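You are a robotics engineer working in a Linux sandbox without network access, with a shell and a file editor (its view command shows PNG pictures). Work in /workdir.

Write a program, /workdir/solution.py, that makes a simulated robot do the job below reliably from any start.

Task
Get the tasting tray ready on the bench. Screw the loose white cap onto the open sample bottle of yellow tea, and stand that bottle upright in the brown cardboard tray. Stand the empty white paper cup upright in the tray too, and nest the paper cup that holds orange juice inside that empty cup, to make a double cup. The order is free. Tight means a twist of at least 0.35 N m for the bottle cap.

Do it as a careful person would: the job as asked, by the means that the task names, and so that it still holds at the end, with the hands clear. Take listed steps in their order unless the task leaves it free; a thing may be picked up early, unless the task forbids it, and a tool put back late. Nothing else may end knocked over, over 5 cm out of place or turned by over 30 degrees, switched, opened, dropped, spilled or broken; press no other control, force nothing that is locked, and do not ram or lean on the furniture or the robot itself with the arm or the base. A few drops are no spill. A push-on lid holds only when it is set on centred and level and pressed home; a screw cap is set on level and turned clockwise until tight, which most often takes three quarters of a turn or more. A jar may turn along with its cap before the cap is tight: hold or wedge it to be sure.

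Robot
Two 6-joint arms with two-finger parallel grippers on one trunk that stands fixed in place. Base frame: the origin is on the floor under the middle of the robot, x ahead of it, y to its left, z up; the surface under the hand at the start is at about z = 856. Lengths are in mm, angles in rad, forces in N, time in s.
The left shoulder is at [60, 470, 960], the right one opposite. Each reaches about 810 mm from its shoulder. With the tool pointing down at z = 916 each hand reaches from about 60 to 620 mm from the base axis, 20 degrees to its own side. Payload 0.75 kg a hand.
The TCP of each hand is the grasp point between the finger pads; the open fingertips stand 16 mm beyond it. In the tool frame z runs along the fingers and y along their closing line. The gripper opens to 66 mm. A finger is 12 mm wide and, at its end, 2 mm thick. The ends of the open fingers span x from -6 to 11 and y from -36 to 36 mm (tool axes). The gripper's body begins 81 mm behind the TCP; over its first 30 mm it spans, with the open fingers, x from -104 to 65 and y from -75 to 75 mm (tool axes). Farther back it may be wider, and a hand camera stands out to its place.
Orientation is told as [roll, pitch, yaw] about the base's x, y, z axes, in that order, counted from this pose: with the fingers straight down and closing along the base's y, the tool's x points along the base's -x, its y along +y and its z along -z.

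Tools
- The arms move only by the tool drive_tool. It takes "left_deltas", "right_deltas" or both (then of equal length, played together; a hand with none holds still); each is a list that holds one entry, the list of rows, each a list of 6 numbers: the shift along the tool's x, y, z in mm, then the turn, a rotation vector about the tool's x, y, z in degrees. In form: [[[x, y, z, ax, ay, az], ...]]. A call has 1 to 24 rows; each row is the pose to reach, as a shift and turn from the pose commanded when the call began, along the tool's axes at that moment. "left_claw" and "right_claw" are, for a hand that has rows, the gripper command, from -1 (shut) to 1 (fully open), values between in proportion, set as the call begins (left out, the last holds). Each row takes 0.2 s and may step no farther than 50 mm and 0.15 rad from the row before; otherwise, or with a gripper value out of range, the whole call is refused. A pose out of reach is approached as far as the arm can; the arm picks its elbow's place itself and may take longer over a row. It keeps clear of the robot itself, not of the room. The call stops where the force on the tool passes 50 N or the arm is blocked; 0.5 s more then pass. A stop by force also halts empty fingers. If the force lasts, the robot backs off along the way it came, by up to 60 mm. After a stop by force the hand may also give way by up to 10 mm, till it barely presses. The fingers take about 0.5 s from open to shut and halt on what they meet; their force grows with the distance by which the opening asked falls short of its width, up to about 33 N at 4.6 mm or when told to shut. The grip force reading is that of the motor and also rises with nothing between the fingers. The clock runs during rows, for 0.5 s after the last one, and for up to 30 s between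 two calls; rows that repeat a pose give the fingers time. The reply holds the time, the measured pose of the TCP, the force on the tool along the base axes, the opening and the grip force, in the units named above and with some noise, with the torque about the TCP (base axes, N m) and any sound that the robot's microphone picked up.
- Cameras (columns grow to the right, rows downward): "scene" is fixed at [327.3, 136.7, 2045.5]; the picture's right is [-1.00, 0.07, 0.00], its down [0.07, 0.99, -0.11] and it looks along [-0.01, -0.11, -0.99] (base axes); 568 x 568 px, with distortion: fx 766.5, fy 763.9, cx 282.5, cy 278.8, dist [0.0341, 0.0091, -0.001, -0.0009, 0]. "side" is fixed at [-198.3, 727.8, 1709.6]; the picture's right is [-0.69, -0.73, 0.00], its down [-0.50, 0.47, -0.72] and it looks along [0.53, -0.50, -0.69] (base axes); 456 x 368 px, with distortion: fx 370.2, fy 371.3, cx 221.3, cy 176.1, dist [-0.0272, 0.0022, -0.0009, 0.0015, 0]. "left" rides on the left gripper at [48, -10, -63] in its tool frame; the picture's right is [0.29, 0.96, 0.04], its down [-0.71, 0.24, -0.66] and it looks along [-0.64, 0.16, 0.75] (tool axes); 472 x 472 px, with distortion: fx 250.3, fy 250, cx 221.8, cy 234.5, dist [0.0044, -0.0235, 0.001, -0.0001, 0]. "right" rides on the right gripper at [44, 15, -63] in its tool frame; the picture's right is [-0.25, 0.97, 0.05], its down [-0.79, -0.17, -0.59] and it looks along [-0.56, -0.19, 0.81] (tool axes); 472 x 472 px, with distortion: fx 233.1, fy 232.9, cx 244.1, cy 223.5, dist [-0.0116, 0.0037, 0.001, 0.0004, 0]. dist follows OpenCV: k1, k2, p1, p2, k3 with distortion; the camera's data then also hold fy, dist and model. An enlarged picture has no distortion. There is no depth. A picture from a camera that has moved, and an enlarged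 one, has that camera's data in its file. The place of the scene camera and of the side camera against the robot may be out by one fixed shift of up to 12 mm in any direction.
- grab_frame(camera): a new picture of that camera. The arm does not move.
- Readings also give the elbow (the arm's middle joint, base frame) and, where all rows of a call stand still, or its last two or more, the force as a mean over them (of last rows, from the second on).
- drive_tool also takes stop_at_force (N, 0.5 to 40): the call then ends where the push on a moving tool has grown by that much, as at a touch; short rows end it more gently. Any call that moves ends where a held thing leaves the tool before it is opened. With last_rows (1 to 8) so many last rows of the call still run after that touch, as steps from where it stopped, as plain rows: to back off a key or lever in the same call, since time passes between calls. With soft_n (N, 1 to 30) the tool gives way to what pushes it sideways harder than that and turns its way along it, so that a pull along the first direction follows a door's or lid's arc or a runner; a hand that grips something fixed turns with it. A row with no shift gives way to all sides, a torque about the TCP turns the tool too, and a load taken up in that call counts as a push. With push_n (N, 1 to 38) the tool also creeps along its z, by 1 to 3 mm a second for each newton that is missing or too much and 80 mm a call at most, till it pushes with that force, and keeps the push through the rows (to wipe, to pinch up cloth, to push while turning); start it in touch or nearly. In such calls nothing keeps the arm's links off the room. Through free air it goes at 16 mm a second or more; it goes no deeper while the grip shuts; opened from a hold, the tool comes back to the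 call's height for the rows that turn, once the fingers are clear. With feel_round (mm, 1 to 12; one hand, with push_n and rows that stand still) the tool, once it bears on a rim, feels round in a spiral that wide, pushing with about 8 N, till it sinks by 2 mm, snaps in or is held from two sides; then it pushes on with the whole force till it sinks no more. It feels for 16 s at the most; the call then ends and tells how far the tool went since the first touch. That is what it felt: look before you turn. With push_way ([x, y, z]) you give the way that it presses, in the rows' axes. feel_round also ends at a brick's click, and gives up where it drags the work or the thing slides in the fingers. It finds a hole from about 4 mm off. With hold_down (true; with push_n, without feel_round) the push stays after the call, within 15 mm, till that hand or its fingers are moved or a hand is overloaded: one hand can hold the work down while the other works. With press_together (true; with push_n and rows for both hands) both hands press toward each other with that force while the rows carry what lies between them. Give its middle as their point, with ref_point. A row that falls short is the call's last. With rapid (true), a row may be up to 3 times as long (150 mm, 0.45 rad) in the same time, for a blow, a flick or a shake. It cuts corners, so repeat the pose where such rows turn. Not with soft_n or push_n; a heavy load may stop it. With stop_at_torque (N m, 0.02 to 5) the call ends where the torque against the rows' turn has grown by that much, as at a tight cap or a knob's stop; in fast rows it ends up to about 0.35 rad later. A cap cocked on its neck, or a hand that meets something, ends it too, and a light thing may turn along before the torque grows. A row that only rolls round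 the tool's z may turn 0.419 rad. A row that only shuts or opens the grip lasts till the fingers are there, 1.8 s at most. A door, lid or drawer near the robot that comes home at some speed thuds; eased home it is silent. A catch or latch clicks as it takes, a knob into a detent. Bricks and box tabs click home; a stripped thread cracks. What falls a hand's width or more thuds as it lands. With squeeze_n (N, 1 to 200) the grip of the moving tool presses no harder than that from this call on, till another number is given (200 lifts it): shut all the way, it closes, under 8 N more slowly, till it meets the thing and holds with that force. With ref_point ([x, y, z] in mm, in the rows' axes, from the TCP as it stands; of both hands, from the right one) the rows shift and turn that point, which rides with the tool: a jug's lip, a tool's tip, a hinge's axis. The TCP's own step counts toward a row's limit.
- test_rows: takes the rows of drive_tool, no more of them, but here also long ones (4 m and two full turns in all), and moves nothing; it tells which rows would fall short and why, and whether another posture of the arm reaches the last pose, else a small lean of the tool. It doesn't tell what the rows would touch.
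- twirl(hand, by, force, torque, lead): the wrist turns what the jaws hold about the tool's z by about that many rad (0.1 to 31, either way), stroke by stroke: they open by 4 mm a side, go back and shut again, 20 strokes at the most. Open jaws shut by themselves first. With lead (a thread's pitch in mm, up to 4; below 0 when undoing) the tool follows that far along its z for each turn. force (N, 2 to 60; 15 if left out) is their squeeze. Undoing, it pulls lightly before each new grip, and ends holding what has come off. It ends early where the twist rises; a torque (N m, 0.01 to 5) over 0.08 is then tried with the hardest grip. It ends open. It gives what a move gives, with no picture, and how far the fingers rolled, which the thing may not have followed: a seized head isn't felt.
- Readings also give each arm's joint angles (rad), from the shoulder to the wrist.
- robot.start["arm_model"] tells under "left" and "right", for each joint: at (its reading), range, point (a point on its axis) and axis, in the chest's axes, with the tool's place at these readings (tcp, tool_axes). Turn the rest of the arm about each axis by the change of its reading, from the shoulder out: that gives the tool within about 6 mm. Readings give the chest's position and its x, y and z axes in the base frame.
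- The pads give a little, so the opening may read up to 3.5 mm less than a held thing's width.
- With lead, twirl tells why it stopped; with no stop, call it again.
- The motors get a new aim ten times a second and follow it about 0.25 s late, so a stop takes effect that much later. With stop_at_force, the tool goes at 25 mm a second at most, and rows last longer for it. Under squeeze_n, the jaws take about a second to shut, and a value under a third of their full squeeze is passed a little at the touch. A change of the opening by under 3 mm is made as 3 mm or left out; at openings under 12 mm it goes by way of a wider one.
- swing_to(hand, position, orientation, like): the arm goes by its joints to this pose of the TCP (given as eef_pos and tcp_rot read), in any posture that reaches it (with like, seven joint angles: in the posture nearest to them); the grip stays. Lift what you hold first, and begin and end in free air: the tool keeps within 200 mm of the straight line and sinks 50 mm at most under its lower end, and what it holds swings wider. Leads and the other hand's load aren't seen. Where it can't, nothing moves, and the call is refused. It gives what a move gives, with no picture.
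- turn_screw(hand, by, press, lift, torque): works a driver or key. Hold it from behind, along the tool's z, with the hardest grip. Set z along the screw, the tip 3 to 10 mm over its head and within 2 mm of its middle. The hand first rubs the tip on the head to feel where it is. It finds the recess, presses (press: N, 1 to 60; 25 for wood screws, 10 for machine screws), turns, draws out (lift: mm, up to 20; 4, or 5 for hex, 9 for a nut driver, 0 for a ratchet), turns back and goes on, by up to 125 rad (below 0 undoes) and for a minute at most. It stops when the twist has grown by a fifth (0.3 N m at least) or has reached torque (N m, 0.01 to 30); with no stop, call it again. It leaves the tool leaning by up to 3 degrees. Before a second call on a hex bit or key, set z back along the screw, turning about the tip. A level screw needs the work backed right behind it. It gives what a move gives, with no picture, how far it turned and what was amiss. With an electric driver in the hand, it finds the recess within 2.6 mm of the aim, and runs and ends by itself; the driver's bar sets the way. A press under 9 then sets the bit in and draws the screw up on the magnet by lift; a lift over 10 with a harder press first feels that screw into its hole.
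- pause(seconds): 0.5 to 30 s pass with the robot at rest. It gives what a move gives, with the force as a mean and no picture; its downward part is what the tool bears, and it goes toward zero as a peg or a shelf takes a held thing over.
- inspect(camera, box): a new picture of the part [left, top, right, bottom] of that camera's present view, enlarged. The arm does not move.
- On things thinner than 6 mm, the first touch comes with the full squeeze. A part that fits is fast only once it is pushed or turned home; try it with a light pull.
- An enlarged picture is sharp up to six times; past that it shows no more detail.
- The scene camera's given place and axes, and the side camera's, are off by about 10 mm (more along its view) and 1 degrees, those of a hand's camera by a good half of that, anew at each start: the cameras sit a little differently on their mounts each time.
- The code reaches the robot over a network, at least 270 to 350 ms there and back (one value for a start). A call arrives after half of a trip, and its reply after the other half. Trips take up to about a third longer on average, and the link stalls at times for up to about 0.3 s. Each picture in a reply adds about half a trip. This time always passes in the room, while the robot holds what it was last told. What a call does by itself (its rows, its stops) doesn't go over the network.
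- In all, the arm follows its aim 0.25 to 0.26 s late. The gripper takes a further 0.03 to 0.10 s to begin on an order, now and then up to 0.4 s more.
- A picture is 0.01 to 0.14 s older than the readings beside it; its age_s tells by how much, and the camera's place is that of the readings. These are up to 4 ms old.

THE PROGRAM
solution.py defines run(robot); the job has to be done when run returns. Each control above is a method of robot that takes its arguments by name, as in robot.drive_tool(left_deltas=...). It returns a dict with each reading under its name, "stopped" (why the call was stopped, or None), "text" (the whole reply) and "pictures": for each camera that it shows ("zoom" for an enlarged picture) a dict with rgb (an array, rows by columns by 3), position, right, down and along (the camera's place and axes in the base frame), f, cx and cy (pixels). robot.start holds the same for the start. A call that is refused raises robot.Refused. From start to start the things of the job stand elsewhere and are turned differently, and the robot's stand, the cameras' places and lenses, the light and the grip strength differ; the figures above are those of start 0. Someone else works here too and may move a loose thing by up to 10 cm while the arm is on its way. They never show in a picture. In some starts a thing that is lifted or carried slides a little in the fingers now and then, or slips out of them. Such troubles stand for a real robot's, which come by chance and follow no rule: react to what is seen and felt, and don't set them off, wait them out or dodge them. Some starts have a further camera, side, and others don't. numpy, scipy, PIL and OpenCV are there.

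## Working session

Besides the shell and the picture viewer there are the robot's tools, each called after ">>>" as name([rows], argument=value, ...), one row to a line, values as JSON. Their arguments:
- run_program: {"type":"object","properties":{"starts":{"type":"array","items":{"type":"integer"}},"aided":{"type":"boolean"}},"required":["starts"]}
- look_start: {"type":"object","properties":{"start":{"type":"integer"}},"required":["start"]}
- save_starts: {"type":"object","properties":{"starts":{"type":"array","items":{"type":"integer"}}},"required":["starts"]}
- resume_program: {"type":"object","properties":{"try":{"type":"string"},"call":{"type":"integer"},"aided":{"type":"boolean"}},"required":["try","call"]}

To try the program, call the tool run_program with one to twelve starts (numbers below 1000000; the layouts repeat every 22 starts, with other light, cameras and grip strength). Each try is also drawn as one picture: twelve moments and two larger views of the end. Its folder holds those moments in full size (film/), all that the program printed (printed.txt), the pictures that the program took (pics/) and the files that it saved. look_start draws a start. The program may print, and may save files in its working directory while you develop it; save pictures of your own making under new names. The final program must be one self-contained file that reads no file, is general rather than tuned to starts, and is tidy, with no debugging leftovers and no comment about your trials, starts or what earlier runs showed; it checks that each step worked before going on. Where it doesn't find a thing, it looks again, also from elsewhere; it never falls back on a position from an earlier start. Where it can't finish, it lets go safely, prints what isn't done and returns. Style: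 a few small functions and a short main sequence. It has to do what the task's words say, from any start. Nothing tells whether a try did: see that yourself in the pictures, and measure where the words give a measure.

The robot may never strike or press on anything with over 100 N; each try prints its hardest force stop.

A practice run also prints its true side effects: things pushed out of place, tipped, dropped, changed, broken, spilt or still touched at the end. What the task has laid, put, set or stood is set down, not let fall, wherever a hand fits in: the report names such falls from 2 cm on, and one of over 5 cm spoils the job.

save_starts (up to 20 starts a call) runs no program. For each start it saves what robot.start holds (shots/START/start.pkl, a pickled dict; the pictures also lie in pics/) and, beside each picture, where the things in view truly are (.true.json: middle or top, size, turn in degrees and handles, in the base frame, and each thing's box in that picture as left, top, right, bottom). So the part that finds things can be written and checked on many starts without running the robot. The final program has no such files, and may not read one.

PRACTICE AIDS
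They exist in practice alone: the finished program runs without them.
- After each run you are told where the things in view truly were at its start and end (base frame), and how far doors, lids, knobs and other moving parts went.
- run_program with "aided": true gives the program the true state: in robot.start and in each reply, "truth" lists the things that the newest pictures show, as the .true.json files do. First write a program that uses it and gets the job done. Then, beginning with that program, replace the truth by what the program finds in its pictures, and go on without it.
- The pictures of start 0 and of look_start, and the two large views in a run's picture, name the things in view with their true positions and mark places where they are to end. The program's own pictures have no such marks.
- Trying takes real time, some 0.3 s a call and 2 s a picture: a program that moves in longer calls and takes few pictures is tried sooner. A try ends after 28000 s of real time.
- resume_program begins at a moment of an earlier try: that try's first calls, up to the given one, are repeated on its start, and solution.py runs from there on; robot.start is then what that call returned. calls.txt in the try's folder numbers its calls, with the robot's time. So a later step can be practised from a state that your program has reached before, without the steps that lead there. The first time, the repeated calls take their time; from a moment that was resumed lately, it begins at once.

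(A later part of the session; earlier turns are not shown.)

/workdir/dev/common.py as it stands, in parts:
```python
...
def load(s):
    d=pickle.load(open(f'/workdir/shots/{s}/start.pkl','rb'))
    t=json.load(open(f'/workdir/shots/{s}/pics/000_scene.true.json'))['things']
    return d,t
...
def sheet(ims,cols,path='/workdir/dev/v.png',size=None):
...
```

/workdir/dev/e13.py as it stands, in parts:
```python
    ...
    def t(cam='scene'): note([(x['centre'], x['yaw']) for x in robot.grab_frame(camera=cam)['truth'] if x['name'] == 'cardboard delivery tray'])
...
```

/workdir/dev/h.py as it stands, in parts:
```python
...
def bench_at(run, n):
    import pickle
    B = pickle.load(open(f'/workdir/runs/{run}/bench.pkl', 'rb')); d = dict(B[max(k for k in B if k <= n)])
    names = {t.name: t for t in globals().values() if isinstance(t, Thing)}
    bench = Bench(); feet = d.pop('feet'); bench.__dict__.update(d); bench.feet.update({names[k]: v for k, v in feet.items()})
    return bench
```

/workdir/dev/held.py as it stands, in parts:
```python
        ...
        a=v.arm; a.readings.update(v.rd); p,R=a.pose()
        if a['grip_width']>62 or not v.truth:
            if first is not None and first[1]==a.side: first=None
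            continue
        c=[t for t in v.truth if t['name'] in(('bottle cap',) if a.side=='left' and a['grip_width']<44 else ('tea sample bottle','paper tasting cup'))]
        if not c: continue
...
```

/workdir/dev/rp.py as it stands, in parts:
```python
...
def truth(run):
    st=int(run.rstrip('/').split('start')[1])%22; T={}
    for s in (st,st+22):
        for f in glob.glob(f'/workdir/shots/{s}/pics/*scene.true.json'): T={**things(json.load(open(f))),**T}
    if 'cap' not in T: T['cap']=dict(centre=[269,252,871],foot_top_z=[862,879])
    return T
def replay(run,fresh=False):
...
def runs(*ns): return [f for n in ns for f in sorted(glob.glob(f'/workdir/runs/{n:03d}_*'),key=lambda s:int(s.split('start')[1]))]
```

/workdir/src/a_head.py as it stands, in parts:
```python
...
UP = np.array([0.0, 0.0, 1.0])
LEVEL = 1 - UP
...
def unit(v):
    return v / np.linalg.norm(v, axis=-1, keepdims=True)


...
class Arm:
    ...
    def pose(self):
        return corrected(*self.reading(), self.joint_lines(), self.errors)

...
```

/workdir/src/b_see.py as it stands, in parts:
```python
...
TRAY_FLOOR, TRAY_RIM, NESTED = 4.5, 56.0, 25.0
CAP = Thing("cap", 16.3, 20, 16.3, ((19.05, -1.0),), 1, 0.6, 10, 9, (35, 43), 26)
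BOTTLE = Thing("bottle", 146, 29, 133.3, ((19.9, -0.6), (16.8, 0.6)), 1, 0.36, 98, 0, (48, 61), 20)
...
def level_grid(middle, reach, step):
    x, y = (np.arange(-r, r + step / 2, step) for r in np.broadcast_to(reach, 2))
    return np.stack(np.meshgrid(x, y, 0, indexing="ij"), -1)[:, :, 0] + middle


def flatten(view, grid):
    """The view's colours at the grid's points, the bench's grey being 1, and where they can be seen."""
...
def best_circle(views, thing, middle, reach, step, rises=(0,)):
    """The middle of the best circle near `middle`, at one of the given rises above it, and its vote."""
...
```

```bash
cd /workdir && cat > dev/t16.py <<'E'
from rp import *
for run in runs(19):
    L,arms,V=replay(run); B=pickle.load(open(run+'/bench.pkl','rb')); b=B[33]; lev=b['level']
    def tru(v,name,near):
        c=[np.array(t['centre']) for t in v.truth if t['name']==name]; return min(c,key=lambda c:np.linalg.norm(c-near)) if c else None
    print(run[-8:],'level',lev)
    for th,name in((CAP,'bottle cap'),(BOTTLE,'tea sample bottle')):
        f=b['feet'][th.name]; t0=tru(V[0],name,f); off=(f-t0)*LEVEL
        m,vote=best_circle(V[:22:2],th,f+th.mark*UP,4,.5,np.arange(-4,4.1,.5)); print('  ',th.name,'frame',off[:2],'left views free',m-f-th.mark*UP,end=' ')
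        for v in V[22:-22]:
            v.arm.readings.update(v.rd); p,R=v.arm.pose(); t=tru(v,name,p)
            if t is None or np.linalg.norm((t-p)[:2])>(15 if v.arm.side=='left' else 85) or abs(t[2]-t0[2])>1.5 or p[2]<lev+th.mark or (th is CAP and v.arm['grip_width']<60): continue
            m,vote=best_circle([v],th,t*LEVEL+off+(lev+th.mark)*UP,6,.5)
            if vote>.45:
                e=(m-t-off)*LEVEL; d=unit((m-v.place)*LEVEL); print(f'{v.n}{v.arm.side[0]} h{p[2]-m[2]:.0f} away {e@d:.1f} side {np.cross(UP,d)@e:.1f};',end=' ')
        print()
E
python dev/t16.py
```

```text
9_start1 level 856.0
   cap frame [ 2.4 -0.1] left views free [-0.1 -0.1 -0. ] 171l h63 away 0.6 side -0.3; 176l h4 away 1.1 side -0.1; 
   bottle frame [ 3.1 -0.7] left views free [-0.9  0.1  1. ] 144l h58 away -0.3 side -0.5; 166l h51 away -0.8 side -0.5; 187r h83 away -1.4 side 2.0; 201l h69 away 2.8 side 2.3; 203l h67 away 3.3 side 2.2; 
9_start3 level 852.0
   cap frame [-1.8 -0.3] left views free [ 0.4 -0.1 -0.5] 106l h54 away 0.4 side 0.2; 112l h2 away 0.4 side 0.2; 127l h48 away -0.0 side 0.5; 163l h60 away 0.5 side 0.0; 168l h2 away 0.4 side 0.5; 
   bottle frame [-0.9 -0.2] left views free [ 0.6  0.1 -0.5] 131l h59 away 1.2 side -0.1; 159l h54 away 0.3 side -0.3; 179r h83 away 0.1 side -0.0; 194l h67 away 1.4 side 0.1; 196l h67 away 0.7 side -0.0; 
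9_start9 level 849.0
   cap frame [1.2 0.5] left views free [-0.1 -0.  -0. ] 123l h55 away -0.0 side -0.1; 128l h3 away 0.1 side 0.6; 
   bottle frame [ 0.4 -0.2] left views free [ 0.1 -0.4 -0.5] 97l h58 away 0.7 side -0.2; 118l h50 away 0.7 side -0.1; 140r h76 away -0.4 side 0.8; 152l h66 away 1.8 side -0.3; 154l h66 away 1.5 side -0.6; 
_start12 level 865.5
   cap frame [3.7 0.7] left views free [ 0.4 -0.1 -0. ] 97l h53 away 0.9 side -0.7; 106l h2 away 1.3 side -0.5; 123l h51 away 2.4 side 0.4; 157l h62 away 1.9 side 0.5; 163l h2 away 1.9 side 0.6; 
   bottle frame [ 5.9 -0.4] left views free [-0.4  0.1  0.5] 127l h58 away 0.0 side 0.6; 153l h56 away 0.0 side 0.1; 174r h65 away -1.0 side 2.7; 189l h66 away 2.5 side 1.8; 191l h67 away 2.6 side 1.7; 
```

```bash
cd /workdir && cat > dev/t17.py <<'E'
from rp import *
import warnings; warnings.simplefilter('ignore')
def brownness(views, grid, q):
    browns=[]
    for view in views:
        colours, seen = map(np.array, zip(*(flatten(view, grid + rise * UP) for rise in (2, TRAY_RIM - 2))))
        red, green, blue = np.moveaxis(colours, -1, 0)
        brown = np.minimum(red - blue, 2.5 * (red - green)) / np.maximum(red, .1)
        browns.append(np.where(seen.all(0), brown.min(0), np.nan))
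    s=np.sort(np.array(browns+[0*red[0]]*2),0); n=np.isfinite(s).sum(0)
    return np.take_along_axis(s,(q*n).astype(int)[None],0)[0]
ims=[]
for run in [r for r in runs(6) if r.split('start')[1] in('6','13','11','19')]+runs(19):
    L,arms,V=replay(run); T=truth(run); t=[v for k,v in T.items() if 'tray' in k and 'centre' in v][0]
    for views in (V[:22],V[-22:])[:1+('019' in run)]:
        grid=level_grid(np.r_[t['centre'][:2],t['foot_top_z'][0]],(220,260),2)
        s=brownness(views,grid,.7); ims.append(cv2.applyColorMap(np.uint8(np.clip(s/.6,0,1)*255),cv2.COLORMAP_JET)[::-1,::-1,::-1])
sheet(ims,4,size=350)
E
python dev/t17.py
```

```text
(no output)
```

View /workdir/dev/v.png

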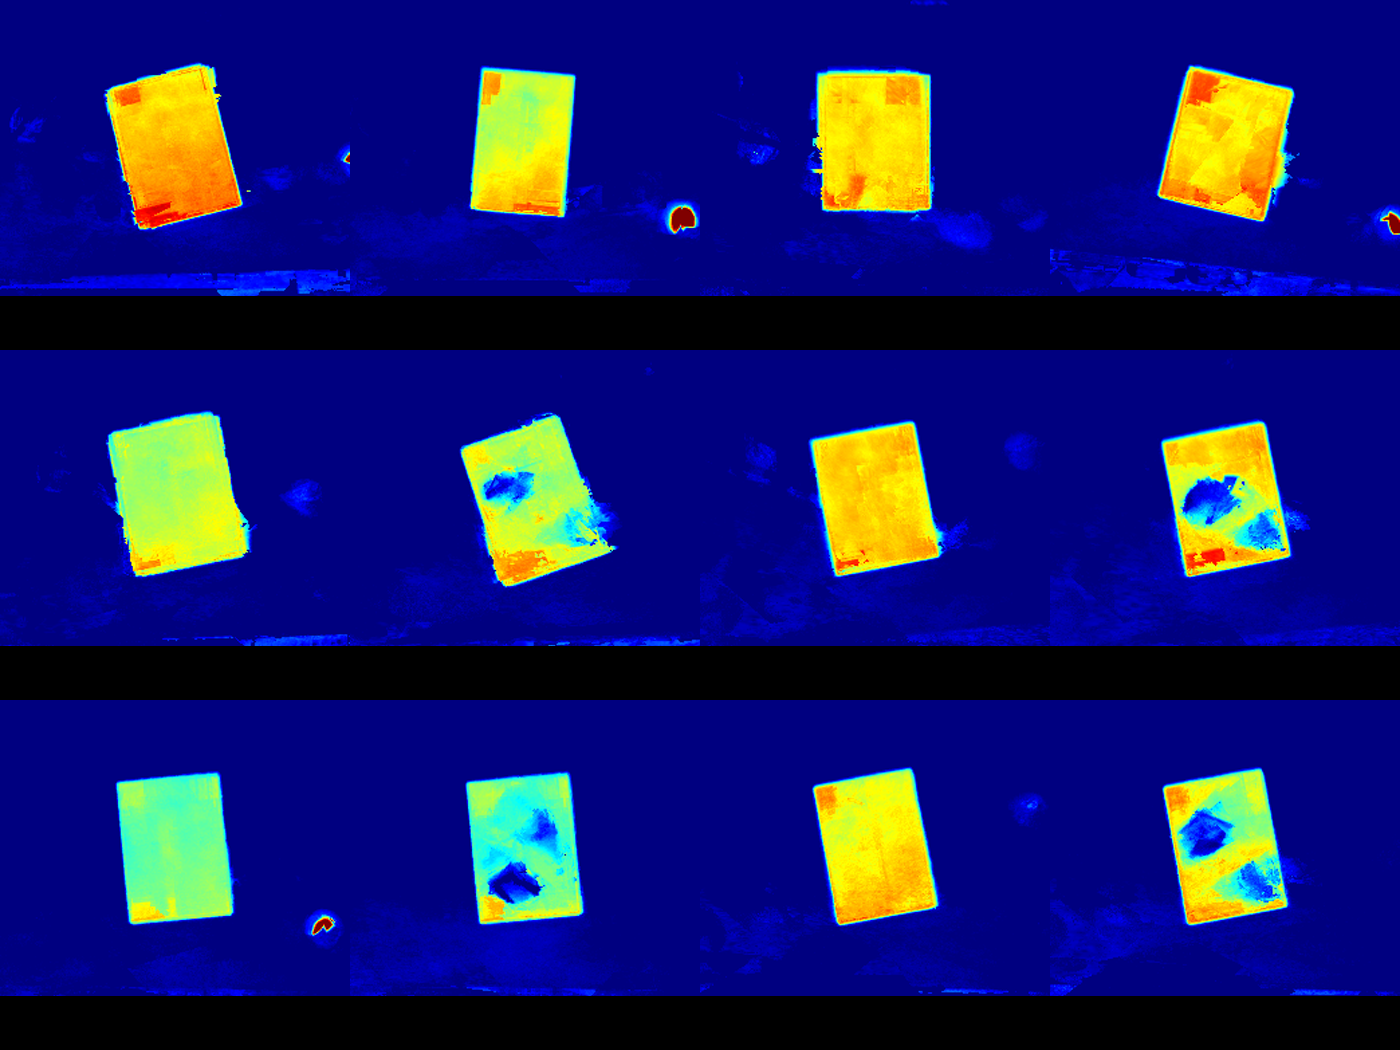

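```bash
cd /workdir && wc -l src/*.py && cat src/a_head.py
```

```text
  286 src/a_head.py
  145 src/b_see.py
  127 src/c_plan.py
  262 src/d_job.py
   46 src/z_dev.py
  866 total
"""Get the tasting tray ready: cap the sample bottle, stand it in the tray, and double the cups there.

The hands first look around and calibrate their joints and cameras from those pictures.
All places below are in that calibrated frame, in mm.
"""
from dataclasses import dataclass, replace
from itertools import combinations, product

import cv2
import numpy as np
from scipy.optimize import least_squares
from scipy.spatial.transform import Rotation

UP = np.array([0.0, 0.0, 1.0])
LEVEL = 1 - UP
STILL = [[0] * 6]
FINGERS_DOWN = np.diag([-1.0, 1.0, -1.0])
JOINTS = [0, 1, 3, 4, 5, 6]  # the readings that belong to real joints
ARM_LENGTH, HAND_LENGTH = 606.0, 200.0  # shoulder to wrist, wrist to TCP
ROUGH_BENCH = 860.0
# Likely size of an arm's errors: joint zeros (deg), camera shift (mm), camera turn (deg).
ERROR_SIZE = np.array([1, .4, .5, 2.5, 1.5, 2, 6, 4, 6, .35, .35, .01])
# Where the left hand looks around (the right one mirrors it): x, y, height, lean, tilt, yaw.
SURVEY = [(290, 340, 290, 0, 0, -20), (390, 340, 250, 10, 20, 15), (450, 260, 230, 0, 0, -55),
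          (440, 160, 230, -10, 25, -25), (350, 140, 260, 0, 5, 0), (290, 150, 220, 15, 40, -15),
          (270, 240, 230, -10, 15, 25), (350, 270, 230, 0, 45, -45), (340, 230, 270, 10, -10, -35),
          (300, 320, 220, -15, 15, -70), (260, 370, 260, 0, 30, -25)]


class Unfinished(Exception):
    """A step could not be done."""


def require(condition, trouble):
    if not condition:
        raise Unfinished(trouble)


def excess(value, limit, scale):
    return (np.maximum(value - limit, 0) / scale) ** 2


def unit(v):
    return v / np.linalg.norm(v, axis=-1, keepdims=True)


def turn(degrees):
    return Rotation.from_rotvec(degrees, degrees=True).as_matrix()


def attitude(lean, tilt, yaw):
    """Tool axes for fingers that point `tilt` degrees from straight down, towards `yaw`."""
    return Rotation.from_euler("xyz", [lean, -tilt, yaw], degrees=True).as_matrix() @ FINGERS_DOWN


class View:
    """A picture of a hand camera, with the camera's place and axes."""

    def __init__(self, arm, picture):
        self.arm, self.rgb, self.joints = arm, picture["rgb"], arm.joint_lines()
        self.lens = np.array([[picture["f"], 0, picture["cx"]],
                              [0, picture.get("fy", picture["f"]), picture["cy"]], [0, 0, 1]])
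        self.dist = np.array(picture.get("dist", np.zeros(5)), float)
        self.read = (np.array(picture["position"]), np.array([picture[k] for k in ("right", "down", "along")]).T)
        self.tool_axes = arm.reading()[1]
        self.correct(arm.errors)

    def correct(self, errors):
        place = self.read[0] + self.tool_axes @ errors[6:9]
        axes = turn(self.tool_axes @ errors[9:]) @ self.read[1]
        self.place, self.axes = corrected(place, axes, self.joints, errors)

    def rays(self, pixels):
        flat = cv2.undistortPoints(pixels.reshape(-1, 1, 2), self.lens, self.dist)[:, 0]
        return unit(np.c_[flat, np.ones(len(flat))])

    def pixels(self, points):
        q = ((points - self.place) @ self.axes).astype(np.float32)
        depth = np.maximum(q[..., 2], 1e-3)
        x, y = np.clip(q[..., 0] / depth, -9, 9), np.clip(q[..., 1] / depth, -9, 9)
        k1, k2, p1, p2, k3 = self.dist.tolist()
        r = np.minimum(x * x + y * y, 2.0)
        gain = 1 + r * (k1 + r * (k2 + r * k3)) + 2 * (p1 * y + p2 * x)
        flat = np.stack([x * gain + p2 * r, y * gain + p1 * r], -1)
        return flat * np.float32(self.lens.diagonal()[:2]) + np.float32(self.lens[:2, 2])


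def corrected(place, axes, joints, errors):
    """Where a pose on the hand truly is, given the errors of the joints' zeros."""
    spins = turn(joints[1] * errors[:6, None])
    for point, spin in zip(joints[0][::-1], spins[::-1]):
        place, axes = spin @ (place - point) + point, spin @ axes
    return place, axes


class Arm:
    """One arm, moved by its calibrated pose. Both arms share the newest readings."""

    def __init__(self, robot, side, readings):
        self.robot, self.side, self.readings = robot, side, readings
        self.model = robot.start["arm_model"][side]
        self.shoulder = self.joint_lines()[0][1]
        self.sign = np.sign(self.shoulder[1])
        self.errors = np.zeros(len(ERROR_SIZE))
        self.load, self.taken_with = None, None  # what the hand carries, and the tool axes that it was taken with

    def __getitem__(self, name):
        return np.array(self.readings[f"{self.side}_{name}"])

    def reading(self):
        return self["eef_pos"], Rotation.from_euler("xyz", self["tcp_rot"]).as_matrix() @ FINGERS_DOWN

    def pose(self):
        return corrected(*self.reading(), self.joint_lines(), self.errors)

    def joint_lines(self):
        """A point on each joint's axis, and that axis, from the shoulder out."""
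        spin, shift, points, axes = np.eye(3), np.array(self.readings["chest position"]), [], []
        for j in JOINTS:
            points.append(spin @ self.model["point"][j] + shift)
            axes.append(unit(spin @ self.model["axis"][j]))
            more = turn(axes[-1] * np.degrees(self["joint angles"][j] - self.model["at"][j]))
            spin, shift = more @ spin, more @ (shift - points[-1]) + points[-1]
        return np.array(points), np.array(axes)

    def facing(self, place, tilt, swivel=0):
        """Tool axes for fingers that point `tilt` degrees from straight down, `swivel` degrees off the arm's line."""
        out = place - self.shoulder
        return attitude(0, tilt, np.degrees(np.arctan2(out[1], out[0])) + swivel)

    def strain(self, place, axes, bend=1):
        """Above 0 where a pose stretches the arm far, or doesn't bend the wrist down (1) or up (-1)."""
        out = place - HAND_LENGTH * axes[:, 2] - self.shoulder
        stretch = np.linalg.norm(out)
        dip = np.arccos(min(stretch / ARM_LENGTH, 1)) - np.arcsin(out[2] / stretch)
        under_forearm = -np.cos(dip) * UP - np.sin(dip) * unit(out * LEVEL)
        return excess(stretch, 545, 12) + excess(0.25, bend * under_forearm @ axes[:, 2], 0.06)

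    def call(self, tool, **args):
        try:
            reply = getattr(self.robot, tool)(**args)
        except self.robot.Refused as refusal:
            raise Unfinished(f"the {self.side} arm refused a move ({refusal})") from refusal
        self.readings.update(reply)
        return reply

    def drive(self, rows, claw=None, **options):
        options[f"{self.side}_deltas"] = [np.asarray(rows, float).tolist()]
        if claw is not None:
            options[f"{self.side}_claw"] = float(claw)
        return self.call("drive_tool", **options)

    def rows(self, place, axes, pace):
        """Rows that ease along the straight way to a pose, at about `pace` mm a row."""
        here, now = self.pose()
        step = np.r_[self.reading()[1].T @ (place - here), Rotation.from_matrix(now.T @ axes).as_rotvec(degrees=True)]
        count = int(np.ceil(max(np.linalg.norm(step[:3]) / pace, np.linalg.norm(step[3:]) / 5.5, 1)))
        along = np.arange(1, min(count, 24) + 1)[:, None] / min(count, 24)
        return step * along ** 2 * (3 - 2 * along) * min(1, 24 / count)

    def move(self, place, axes=None, pace=25):
        axes = self.pose()[1] if axes is None else axes
        for _ in range(4):
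            rows = self.rows(place, axes, pace)
            stopped = self.drive(rows)["stopped"]
            require(not stopped, f"the {self.side} hand was held up ({stopped})")
            if len(rows) < 24:
                break
        require(np.linalg.norm(self.pose()[0] - place) < 45, f"the {self.side} hand could not reach its goal")

    def nudge(self, place, slack=(0.8, 0.8, 1.5)):
        """Take up what the soft joints have left of a move. The shoulder sticks most, so the wrist leans instead."""
        for _ in range(5):
            miss = place - self.pose()[0]
            if (np.abs(miss) < slack).all():
                break
            miss[np.abs(miss) < np.multiply(slack, 0.5)] = 0
            (here, axes), (points, lines) = self.reading(), self.joint_lines()
            effects = np.delete(np.c_[np.cross(lines, here - points), np.degrees(lines)], 1, 0).T
            weights = np.repeat([1, 0.3], 3)[:, None]
            step = effects @ np.linalg.lstsq(effects * weights, np.r_[miss, 0, 0, 0], rcond=0.01)[0]
            self.drive([(step.reshape(2, 3) @ axes).ravel() * part for part in (0.5, 1)])

    def approach(self, place, stops, way=-UP, slack=(0.8, 0.8, 1.5)):
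        """Ease the last stretch along `way`, getting back on the line at `stops` mm before the end."""
        for short in stops:
            self.move(place - short * way, pace=6)
            self.nudge(place - way * ((place - self.pose()[0]) @ way), (1.5, 1.5, 3))
        self.move(place, pace=3)
        self.nudge(place, slack)

    def lift(self, height):
        place = self.pose()[0] + height * UP
        self.move(place, pace=8)
        self.nudge(place, (6, 6, 5))

    def roll(self, to, pace=23, **options):
        """Turn the hand about its own axis till the last joint reads `to` degrees; less is clockwise."""
        by = np.degrees(self["joint angles"][-1]) - to
        count = min(24, int(abs(by) / pace) + 1)
        return self.drive(np.linspace(0, [0, 0, 0, 0, 0, by], count + 1)[1:], **options)

    def swing(self, place, axes):
        """Go by the joints, for ways on which the wrist passes through straight."""
        like = self["joint angles"] * [1, 1, 1, 1, 0, 0, 0]
        angles = Rotation.from_matrix(axes @ FINGERS_DOWN).as_euler("xyz")
        self.call("swing_to", hand=self.side, position=place.tolist(), orientation=angles.tolist(), like=like.tolist())

    def holds(self, thing):
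        return thing.widths[0] < self["grip_width"] < thing.widths[1]

    def check_grip(self, thing):
        require(self.holds(thing), f"the {thing.name} is not in the {self.side} hand")

    def grip(self, thing):
        self.drive(STILL * 4, -1, squeeze_n=thing.squeeze)
        self.check_grip(thing)

    def release(self):
        self.drive(STILL, 1)
        self.load = None

    def look(self):
        return View(self, self.robot.grab_frame(camera=self.side)["pictures"][self.side])


def survey(arms, outward=0):
    """Look at the bench from many poses with both hands."""
    views = []
    for x, y, height, lean, tilt, yaw in SURVEY:
        rows = [arm.rows(np.array([x, (y + outward) * arm.sign, ROUGH_BENCH + height]),
                         attitude(lean * arm.sign, tilt, yaw * arm.sign), 30) for arm in arms]
        count = min(24, max(map(len, rows)) + 1)
        arms[0].call("drive_tool", **{f"{arm.side}_deltas": [np.pad(r, ((0, count - len(r)), (0, 0)), "edge").tolist()]
                                      for arm, r in zip(arms, rows)})
        views += [arm.look() for arm in arms]
    return views


def match_features(views):
    """For each feature seen in two views: the views' numbers, its number in the first, and both rays in camera axes."""
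    sift = cv2.SIFT_create(1500, contrastThreshold=0.02, enable_precise_upscale=True)
    spots, looks, pairs, rays = [], [], [], []
    for view in views:
        keys, codes = sift.detectAndCompute(cv2.cvtColor(view.rgb, cv2.COLOR_RGB2GRAY), None)
        spots.append(np.array([key.pt for key in keys]))
        looks.append(np.sqrt(codes / codes.sum(1, keepdims=True)))
    for i, j in combinations(range(len(views)), 2):
        unlike = 1 - looks[i] @ looks[j].T
        best, two = unlike.argmin(1), np.partition(unlike, 1, axis=1)
        good = (unlike.argmin(0)[best] == np.arange(len(best))) & (two[:, 0] < 0.6 * two[:, 1])
        good &= np.linalg.norm(spots[i] - spots[j][best], axis=1) > 4  # the fingers never move in the picture
        if good.any():
            pairs += [(i, j, feature) for feature in np.flatnonzero(good)]
            rays.append(np.stack([views[i].rays(spots[i][good]), views[j].rays(spots[j][best[good]])], 1))
    return np.array(pairs), np.vstack(rays)


def calibrate(arms, views):
    """Find the errors of both arms that make all rays to the same feature meet. Returns how many matches agree."""
    pairs, rays = match_features(views)

    def misses(guess, pooled):
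        for arm, errors in zip(arms, guess.reshape(2, -1)):
            arm.errors = errors * ERROR_SIZE
        for view in views:
            view.correct(view.arm.errors)
        places = np.array([view.place for view in views])
        first, second = np.einsum("nkij,nkj->kni", np.array([view.axes for view in views])[pairs[:, :2]], rays)
        base = places[pairs[:, 0]] - places[pairs[:, 1]]
        apart, sweep = np.cross(second, first), np.cross(base, second)
        group = pairs[:, 2] * len(views) + pairs[:, 0] if pooled else np.arange(len(pairs))
        nearness = np.bincount(group, (apart * sweep).sum(1))[group] / np.bincount(group, (sweep ** 2).sum(1))[group]
        return unit(first + np.clip(nearness, 0, 0.01)[:, None] * base) - second

    def costs(guess, scale, pooled):
        miss = misses(guess, pooled) / scale
        size = (miss ** 2).sum(1, keepdims=True) + 1e-12
        return np.r_[(miss * np.sqrt(np.log1p(size) / size)).ravel(), guess]

    guess = np.zeros(2 * len(ERROR_SIZE))
    for scale, pooled in ((0.05, False), (0.012, False), (0.003, False), (0.005, True), (0.002, True)):
        near = np.linalg.norm(misses(guess, pooled), axis=1) < 5 * scale
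        pairs, rays = pairs[near], rays[near]
        guess = least_squares(costs, guess, args=(scale, pooled), max_nfev=8).x
    return np.sum(np.linalg.norm(misses(guess, True), axis=1) < 0.003)
```

```bash
cd /workdir && cat src/b_see.py
```

```text
@dataclass(frozen=True)
class Thing:
    """A round thing. It is seen by a level circle `mark` above its foot."""
    name: str
    height: float
    radius: float
    mark: float
    edges: tuple  # (radius, weight); where `power` is 1, a weight above 0 means brighter outside
    power: int
    sure: float  # the least vote for its circle
    hold: float  # the height at which it is gripped
    ahead: float  # how far beyond the TCP the fingers grip it
    widths: tuple  # the least and the greatest opening of a hand that holds it
    squeeze: float


TRAY_FLOOR, TRAY_RIM, NESTED = 4.5, 56.0, 25.0
CAP = Thing("cap", 16.3, 20, 16.3, ((19.05, -1.0),), 1, 0.6, 10, 9, (35, 43), 26)
BOTTLE = Thing("bottle", 146, 29, 133.3, ((19.9, -0.6), (16.8, 0.6)), 1, 0.36, 98, 0, (48, 61), 20)
CAPPED = replace(BOTTLE, name="capped bottle", height=150, mark=150, edges=((19.05, 1.0),), power=2, sure=0.4)
EMPTY = Thing("empty cup", 66.5, 29.5, 66.5, ((29.0, 1.0),), 2, 0.38, 55, 0, (34, 61), 5.5)
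JUICE = replace(EMPTY, name="juice cup")
DOUBLE = replace(EMPTY, name="double cup", height=EMPTY.height + NESTED, mark=EMPTY.mark + NESTED)
WORK_MIDDLE, WORK_REACH = np.array([420.0, 0.0, 0.0]), (230, 470)


def level_grid(middle, reach, step):
    x, y = (np.arange(-r, r + step / 2, step) for r in np.broadcast_to(reach, 2))
    return np.stack(np.meshgrid(x, y, 0, indexing="ij"), -1)[:, :, 0] + middle


def flatten(view, grid):
    """The view's colours at the grid's points, the bench's grey being 1, and where they can be seen."""
    bright = view.rgb[::4, ::4].reshape(-1, 3)
    grey = np.median(bright[bright.min(1) > 0.6 * np.percentile(bright.min(1), 80)], axis=0)
    colours = cv2.remap(view.rgb.astype(np.float32), view.pixels(grid), None, cv2.INTER_CUBIC) / np.float32(grey)
    clear = cv2.erode(((view.rgb / grey).max(2) > 0.42).astype(np.uint8), np.ones((5, 5)), borderValue=0)
    return colours, cv2.remap(clear, view.pixels(grid), None, cv2.INTER_NEAREST).astype(np.float32)


def edge_field(view, grid):
    """The ways in which the whiteness rises, as complex numbers of a length up to 1, and where they can be seen."""
    colours, seen = flatten(view, grid)
    dx, dy = np.gradient(cv2.GaussianBlur(colours.min(2), (0, 0), 0.8))
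    slope = (dx + 1j * dy) * seen
    grain = 2.5 * np.median(np.abs(slope[seen > 0])) if seen.any() else 1
    return slope / np.hypot(np.abs(slope), grain + 1e-4), seen


def circle_votes(views, thing, grid):
    """For each point of a level grid, how well the views show the thing's circle round it, from 0 to 1."""
    step = grid[1, 0, 0] - grid[0, 0, 0]
    out = level_grid(0, step * np.ceil((thing.edges[0][0] + 4) / step), step) @ [1, 1j, 0]
    bands = [np.exp(-0.5 * ((np.abs(out) - radius) / max(0.6 * step, 0.5)) ** 2) for radius, _ in thing.edges]
    pattern = sum(w * band / band.sum() for band, (_, w) in zip(bands, thing.edges)) * np.exp(1j * thing.power * np.angle(out))
    fields, sight = 0, 0
    for view in views:
        field, seen = edge_field(view, grid)
        ray = view.place - grid
        weight = np.float32(np.clip(ray[..., 2] / np.linalg.norm(ray, axis=2) ** 2 * 300, 0, 1) ** 2)
        fields, sight = fields + weight * field ** thing.power, sight + weight * seen

    def gather(image, kernel):
        return cv2.filter2D(np.float32(image), -1, np.float32(kernel), borderType=cv2.BORDER_CONSTANT)

    votes = gather(fields.real, pattern.real) + gather(fields.imag, pattern.imag)
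    return votes / np.maximum(gather(sight, bands[0] / bands[0].sum()), 0.6 + 0.04 * len(views))


def best_circle(views, thing, middle, reach, step, rises=(0,)):
    """The middle of the best circle near `middle`, at one of the given rises above it, and its vote."""
    found = []
    for rise in rises:
        grid = level_grid(middle + rise * UP, np.add(reach, thing.edges[0][0] + 3), step)
        votes = circle_votes(views, thing, grid)
        votes[(np.abs(grid - middle)[..., :2] > reach).any(2)] = -1
        found.append((grid[np.unravel_index(votes.argmax(), votes.shape)], votes.max()))
    return max(found, key=lambda item: item[1])


def holds_juice(views, rim):
    """Whether the views into a cup show orange."""
    orange, sight = 0, 1e-6
    for view in views:
        colours, seen = flatten(view, level_grid(rim - 12 * UP, 14, 2))
        weight = seen * unit(view.place - rim)[2] ** 4
        orange += (weight * (colours[..., 2] < 0.5 * colours[..., 0])).sum()
        sight += weight.sum()
    return orange / sight > 0.15


def find(bench, views, thing, middle, reach):
    """The foot of the thing, if it stands within `reach` of `middle`."""
    grid = bench.ground(level_grid(middle, np.add(reach, thing.radius + 3), 1.25)) + thing.mark * UP
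    votes = circle_votes(views, thing, grid) * (np.abs(grid - middle)[..., :2] <= reach).all(2)
    for _ in range(3):
        peak = grid[np.unravel_index(votes.argmax(), votes.shape)]
        votes[np.linalg.norm(grid - peak, axis=2) < 30] = 0
        mark, vote = best_circle(views, thing, peak, 3, 0.5)
        note("find", thing.name, mark, "vote %.2f" % vote, "views", len(views))
        if vote > thing.sure and (thing not in (EMPTY, JUICE, DOUBLE) or holds_juice(views, mark) != (thing is EMPTY)):
            return mark - thing.mark * UP
        if votes.max() < thing.sure / 2:
            break
    return None


def brown_share(views, grid):
    """For each point on the bench, the share of views that show cardboard there and at rim height above it."""
    brown, sight = 0, 0
    for view in views:
        colours, seen = map(np.array, zip(*(flatten(view, grid + rise * UP) for rise in (2, TRAY_RIM - 2))))
        red, green, blue = np.moveaxis(colours, -1, 0)
        brown = brown + ((blue < 0.75 * red) & (green < 0.9 * red) & (seen > 0)).all(0)
        sight = sight + seen.all(0)
    return brown / (sight + 0.05 * len(views))


def find_tray(views, level):
    """The tray's middle, its two level axes and its half sizes along them."""
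    grid = level_grid(WORK_MIDDLE + level * UP, (320, 420), 2)
    mask = cv2.morphologyEx(np.uint8(brown_share(views, grid) > 0.27), cv2.MORPH_OPEN, np.ones((5, 5)))
    _, pieces, figures, middles = cv2.connectedComponentsWithStats(mask)  # what stands in the tray cuts it up
    areas = np.r_[0, figures[1:, cv2.CC_STAT_AREA]]
    belongs = (areas > 450) & (np.linalg.norm(middles - middles[areas.argmax()], axis=1) < 100)
    require(belongs.any(), "the tray was not found")
    middle, size, yaw = cv2.minAreaRect(np.float32(grid[belongs[pieces], :2]))
    require(110 < min(size) and max(size) < 290, "the tray was not found")
    return np.r_[middle, level], turn(yaw * UP)[:, :2], np.divide(size, 2)


def find_front(views, level):
    """The bench's front edge, as the slope and offset of x over y."""
    grid = level_grid(np.array([290, 50, level]), (170, 300), 2)
    fields, seen = map(np.array, zip(*(edge_field(view, grid) for view in views)))
    strength = (fields ** 2).real.sum(0) / (seen.sum(0) + 2)
    x, y = grid[:, 0, 0], grid[0, :, 1]

    def vote(line):
        rows = np.searchsorted(x, np.polyval(line, y)).clip(0, len(x) - 1)
        return np.percentile(strength[rows, np.arange(len(y))], 35)

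    return max(product(np.arange(-0.25, 0.25, 0.006), x), key=vote)
```

```bash
cd /workdir && cat src/c_plan.py
```

```text
# The open hand in slices across the tool's z: z, least x, greatest x, half width along y.
HAND_SLICES = [(16, -6, 6, 39), (-10, -11, 11, 46), (-35, -17, 17, 53), (-60, -21, 21, 58), (-60, 20, 58, 28),
               (-75, 20, 70, 28), (-81, -18, 18, 77), (-100, -104, 0, 28), (-140, -104, 30, 30), (-200, -30, 30, 35)]
HAND = np.array([(x, y, z) for z, low, high, half in HAND_SLICES
                 for x in np.linspace(low, high, 4) for y in np.linspace(-half, half, 7)])
SWIVELS = np.arange(-90, 91, 15)
STEADY_HEIGHT, STEADY_TILT, STEADY_RUN = 90.0, 83.0, 65.0  # how the right hand comes to the bottle's body


class Feet(dict):
    def __missing__(self, thing):
        raise Unfinished(f"the {thing.name} was not found")


class Bench:
    """Where everything was last seen, and the room that this leaves."""

    def __init__(self):
        self.level, self.front, self.tray, self.feet, self.tight = ROUGH_BENCH, None, None, Feet(), False

    def outside_tray(self, points):
        middle, axes, half = self.tray
        beyond = np.abs((points - middle) @ axes) - half
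        return np.linalg.norm(np.maximum(beyond, 0), axis=-1) + np.minimum(beyond.max(-1), 0)

    def ground(self, points):
        """The points of the bench or the tray's floor under these points."""
        return points * LEVEL + (self.level + TRAY_FLOOR * (self.outside_tray(points) < 0))[..., None] * UP

    def in_tray(self, thing):
        return thing in self.feet and self.outside_tray(self.feet[thing]) < -22

    def gap(self, points, *but):
        """How far the points keep from the tray's walls and from the things, `but` for some."""
        gaps = [np.maximum(np.abs(self.outside_tray(points)) - 3, points[..., 2] - self.level - TRAY_RIM - 5)]
        for thing, foot in self.feet.items():
            if thing not in but:
                off = points - foot
                gaps.append(np.maximum(np.hypot(off[..., 0], off[..., 1]) - thing.radius, off[..., 2] - thing.height))
        return np.min(gaps)

    def trouble(self, arm, place, axes, *but, bend=1):
        return arm.strain(place, axes, bend) + excess(14, self.gap(place + HAND @ axes.T, *but), 4)

    def free_spots(self, thing):
        """Places on the bench, in front of the left arm, where the thing has room to stand."""
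        spots = level_grid(np.array([360, 150, self.level]), (140, 230), 10).reshape(-1, 3)
        room = np.minimum(spots[:, 0] - np.polyval(self.front, spots[:, 1]) - 8, self.outside_tray(spots))
        spots = [spot for spot in spots[room > thing.radius + 18] if self.gap(spot, thing, CAP) > thing.radius + 15]
        require(spots, f"there is no room for the {thing.name}")
        return spots


def grip_place(thing, foot, axes):
    return foot + thing.hold * UP - thing.ahead * axes[:, 2]


def best_swivel(bench, arm, thing, foot, tilt, lift, *but):
    """The least trouble of gripping a thing at `foot` and lifting it, and the tool axes for that."""
    def trouble(swivel):
        axes = arm.facing(foot, tilt, swivel)
        place = grip_place(thing, foot, axes)
        return bench.trouble(arm, place, axes, thing, *but) + arm.strain(place + lift * UP, axes) + abs(swivel) / 90

    swivel = min(SWIVELS, key=trouble)
    return trouble(swivel), arm.facing(foot, tilt, swivel)


def plan_carry(bench, arm, thing, goal, lift, *but):
    """Tool axes for taking a thing and for setting it down, with one tilt, so that it stays upright."""
    plans = []
    for tilt in range(0, 61, 5):
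        (first, take), (second, leave) = (best_swivel(bench, arm, thing, foot, tilt, lift, *skip)
                                          for foot, skip in ((bench.feet[thing], ()), (goal, but)))
        plans.append((first + second + abs(tilt - 15) / 30, take, leave, tilt))
    note("plan", thing.name, [(round(p[0], 1), p[3]) for p in sorted(plans, key=lambda p: p[0])[:1]])
    return min(plans, key=lambda plan: plan[0])[1:3]


def plan_tray(bench, left, right):
    """Places in the tray for the cups and for the bottle: apart, and each as near its arm as may be."""
    spots = level_grid(bench.tray[0] + TRAY_FLOOR * UP, 90, 4).reshape(-1, 3)
    cups, bottles = (np.array([bench.feet[thing] for thing in things if bench.in_tray(thing)] or
                              spots[bench.outside_tray(spots) < -margin])
                     for things, margin in (((EMPTY, DOUBLE), 52), ((CAPPED,), 48)))
    far = [np.linalg.norm((places - arm.shoulder) * LEVEL, axis=1) for places, arm in ((cups, right), (bottles, left))]
    crowded = excess(90, np.linalg.norm(cups[:, None] - bottles, axis=2), 0.5)
    cost = excess(far[0], 520, 30)[:, None] + excess(far[1], 520, 30) + crowded
    i, j = np.unravel_index(cost.argmin(), cost.shape)
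    return cups[i], bottles[j]


def plan_steady(bench, right, foot):
    """The least trouble of sliding the right hand round a bottle at `foot`, and the tool axes for that."""
    def trouble(axes):
        return max(bench.trouble(right, foot + STEADY_HEIGHT * UP - back * axes[:, 2], axes, BOTTLE, CAPPED, CAP, bend=-1)
                   for back in (0, STEADY_RUN / 2, STEADY_RUN))

    choices = [(trouble(axes) + abs(swivel) / 40, axes)
               for swivel in (0, -15, -30) for axes in [right.facing(foot, STEADY_TILT, swivel)]]
    return min(choices, key=lambda choice: choice[0])


def plan_meeting(bench, left, right, bottle):
    """A place for the bottle where the right hand can hold it and the left one can turn its cap."""
    def trouble(spot):
        above = left.strain(spot + 200 * UP, FINGERS_DOWN)
        cap_in_way = CAP in bench.feet and np.linalg.norm(spot - bench.feet[CAP]) < 110
        way = np.linalg.norm(spot - bench.feet[bottle])
        return plan_steady(bench, right, spot)[0] + above + 0.7 * cap_in_way + way / 300 + 0.5 * (way > 0)

    spot = min(bench.free_spots(bottle) + [bench.feet[bottle]], key=trouble)
    note("meeting", spot, "%.1f" % trouble(spot))
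    return spot


def plan_aside(bench, left, meeting):
    """A place for the cap, out of the bottle's way and easy to reach from straight above."""
    def trouble(spot):
        near = min(np.linalg.norm(spot - meeting), np.linalg.norm(spot - bench.feet[BOTTLE]) + 30)
        way = np.linalg.norm(spot - bench.feet[CAP])
        return (left.strain(spot + 200 * UP, FINGERS_DOWN) + excess(135, near, 10) +
                excess(70, bench.outside_tray(spot), 10) + way / 300)

    return min(bench.free_spots(CAP), key=trouble)
```

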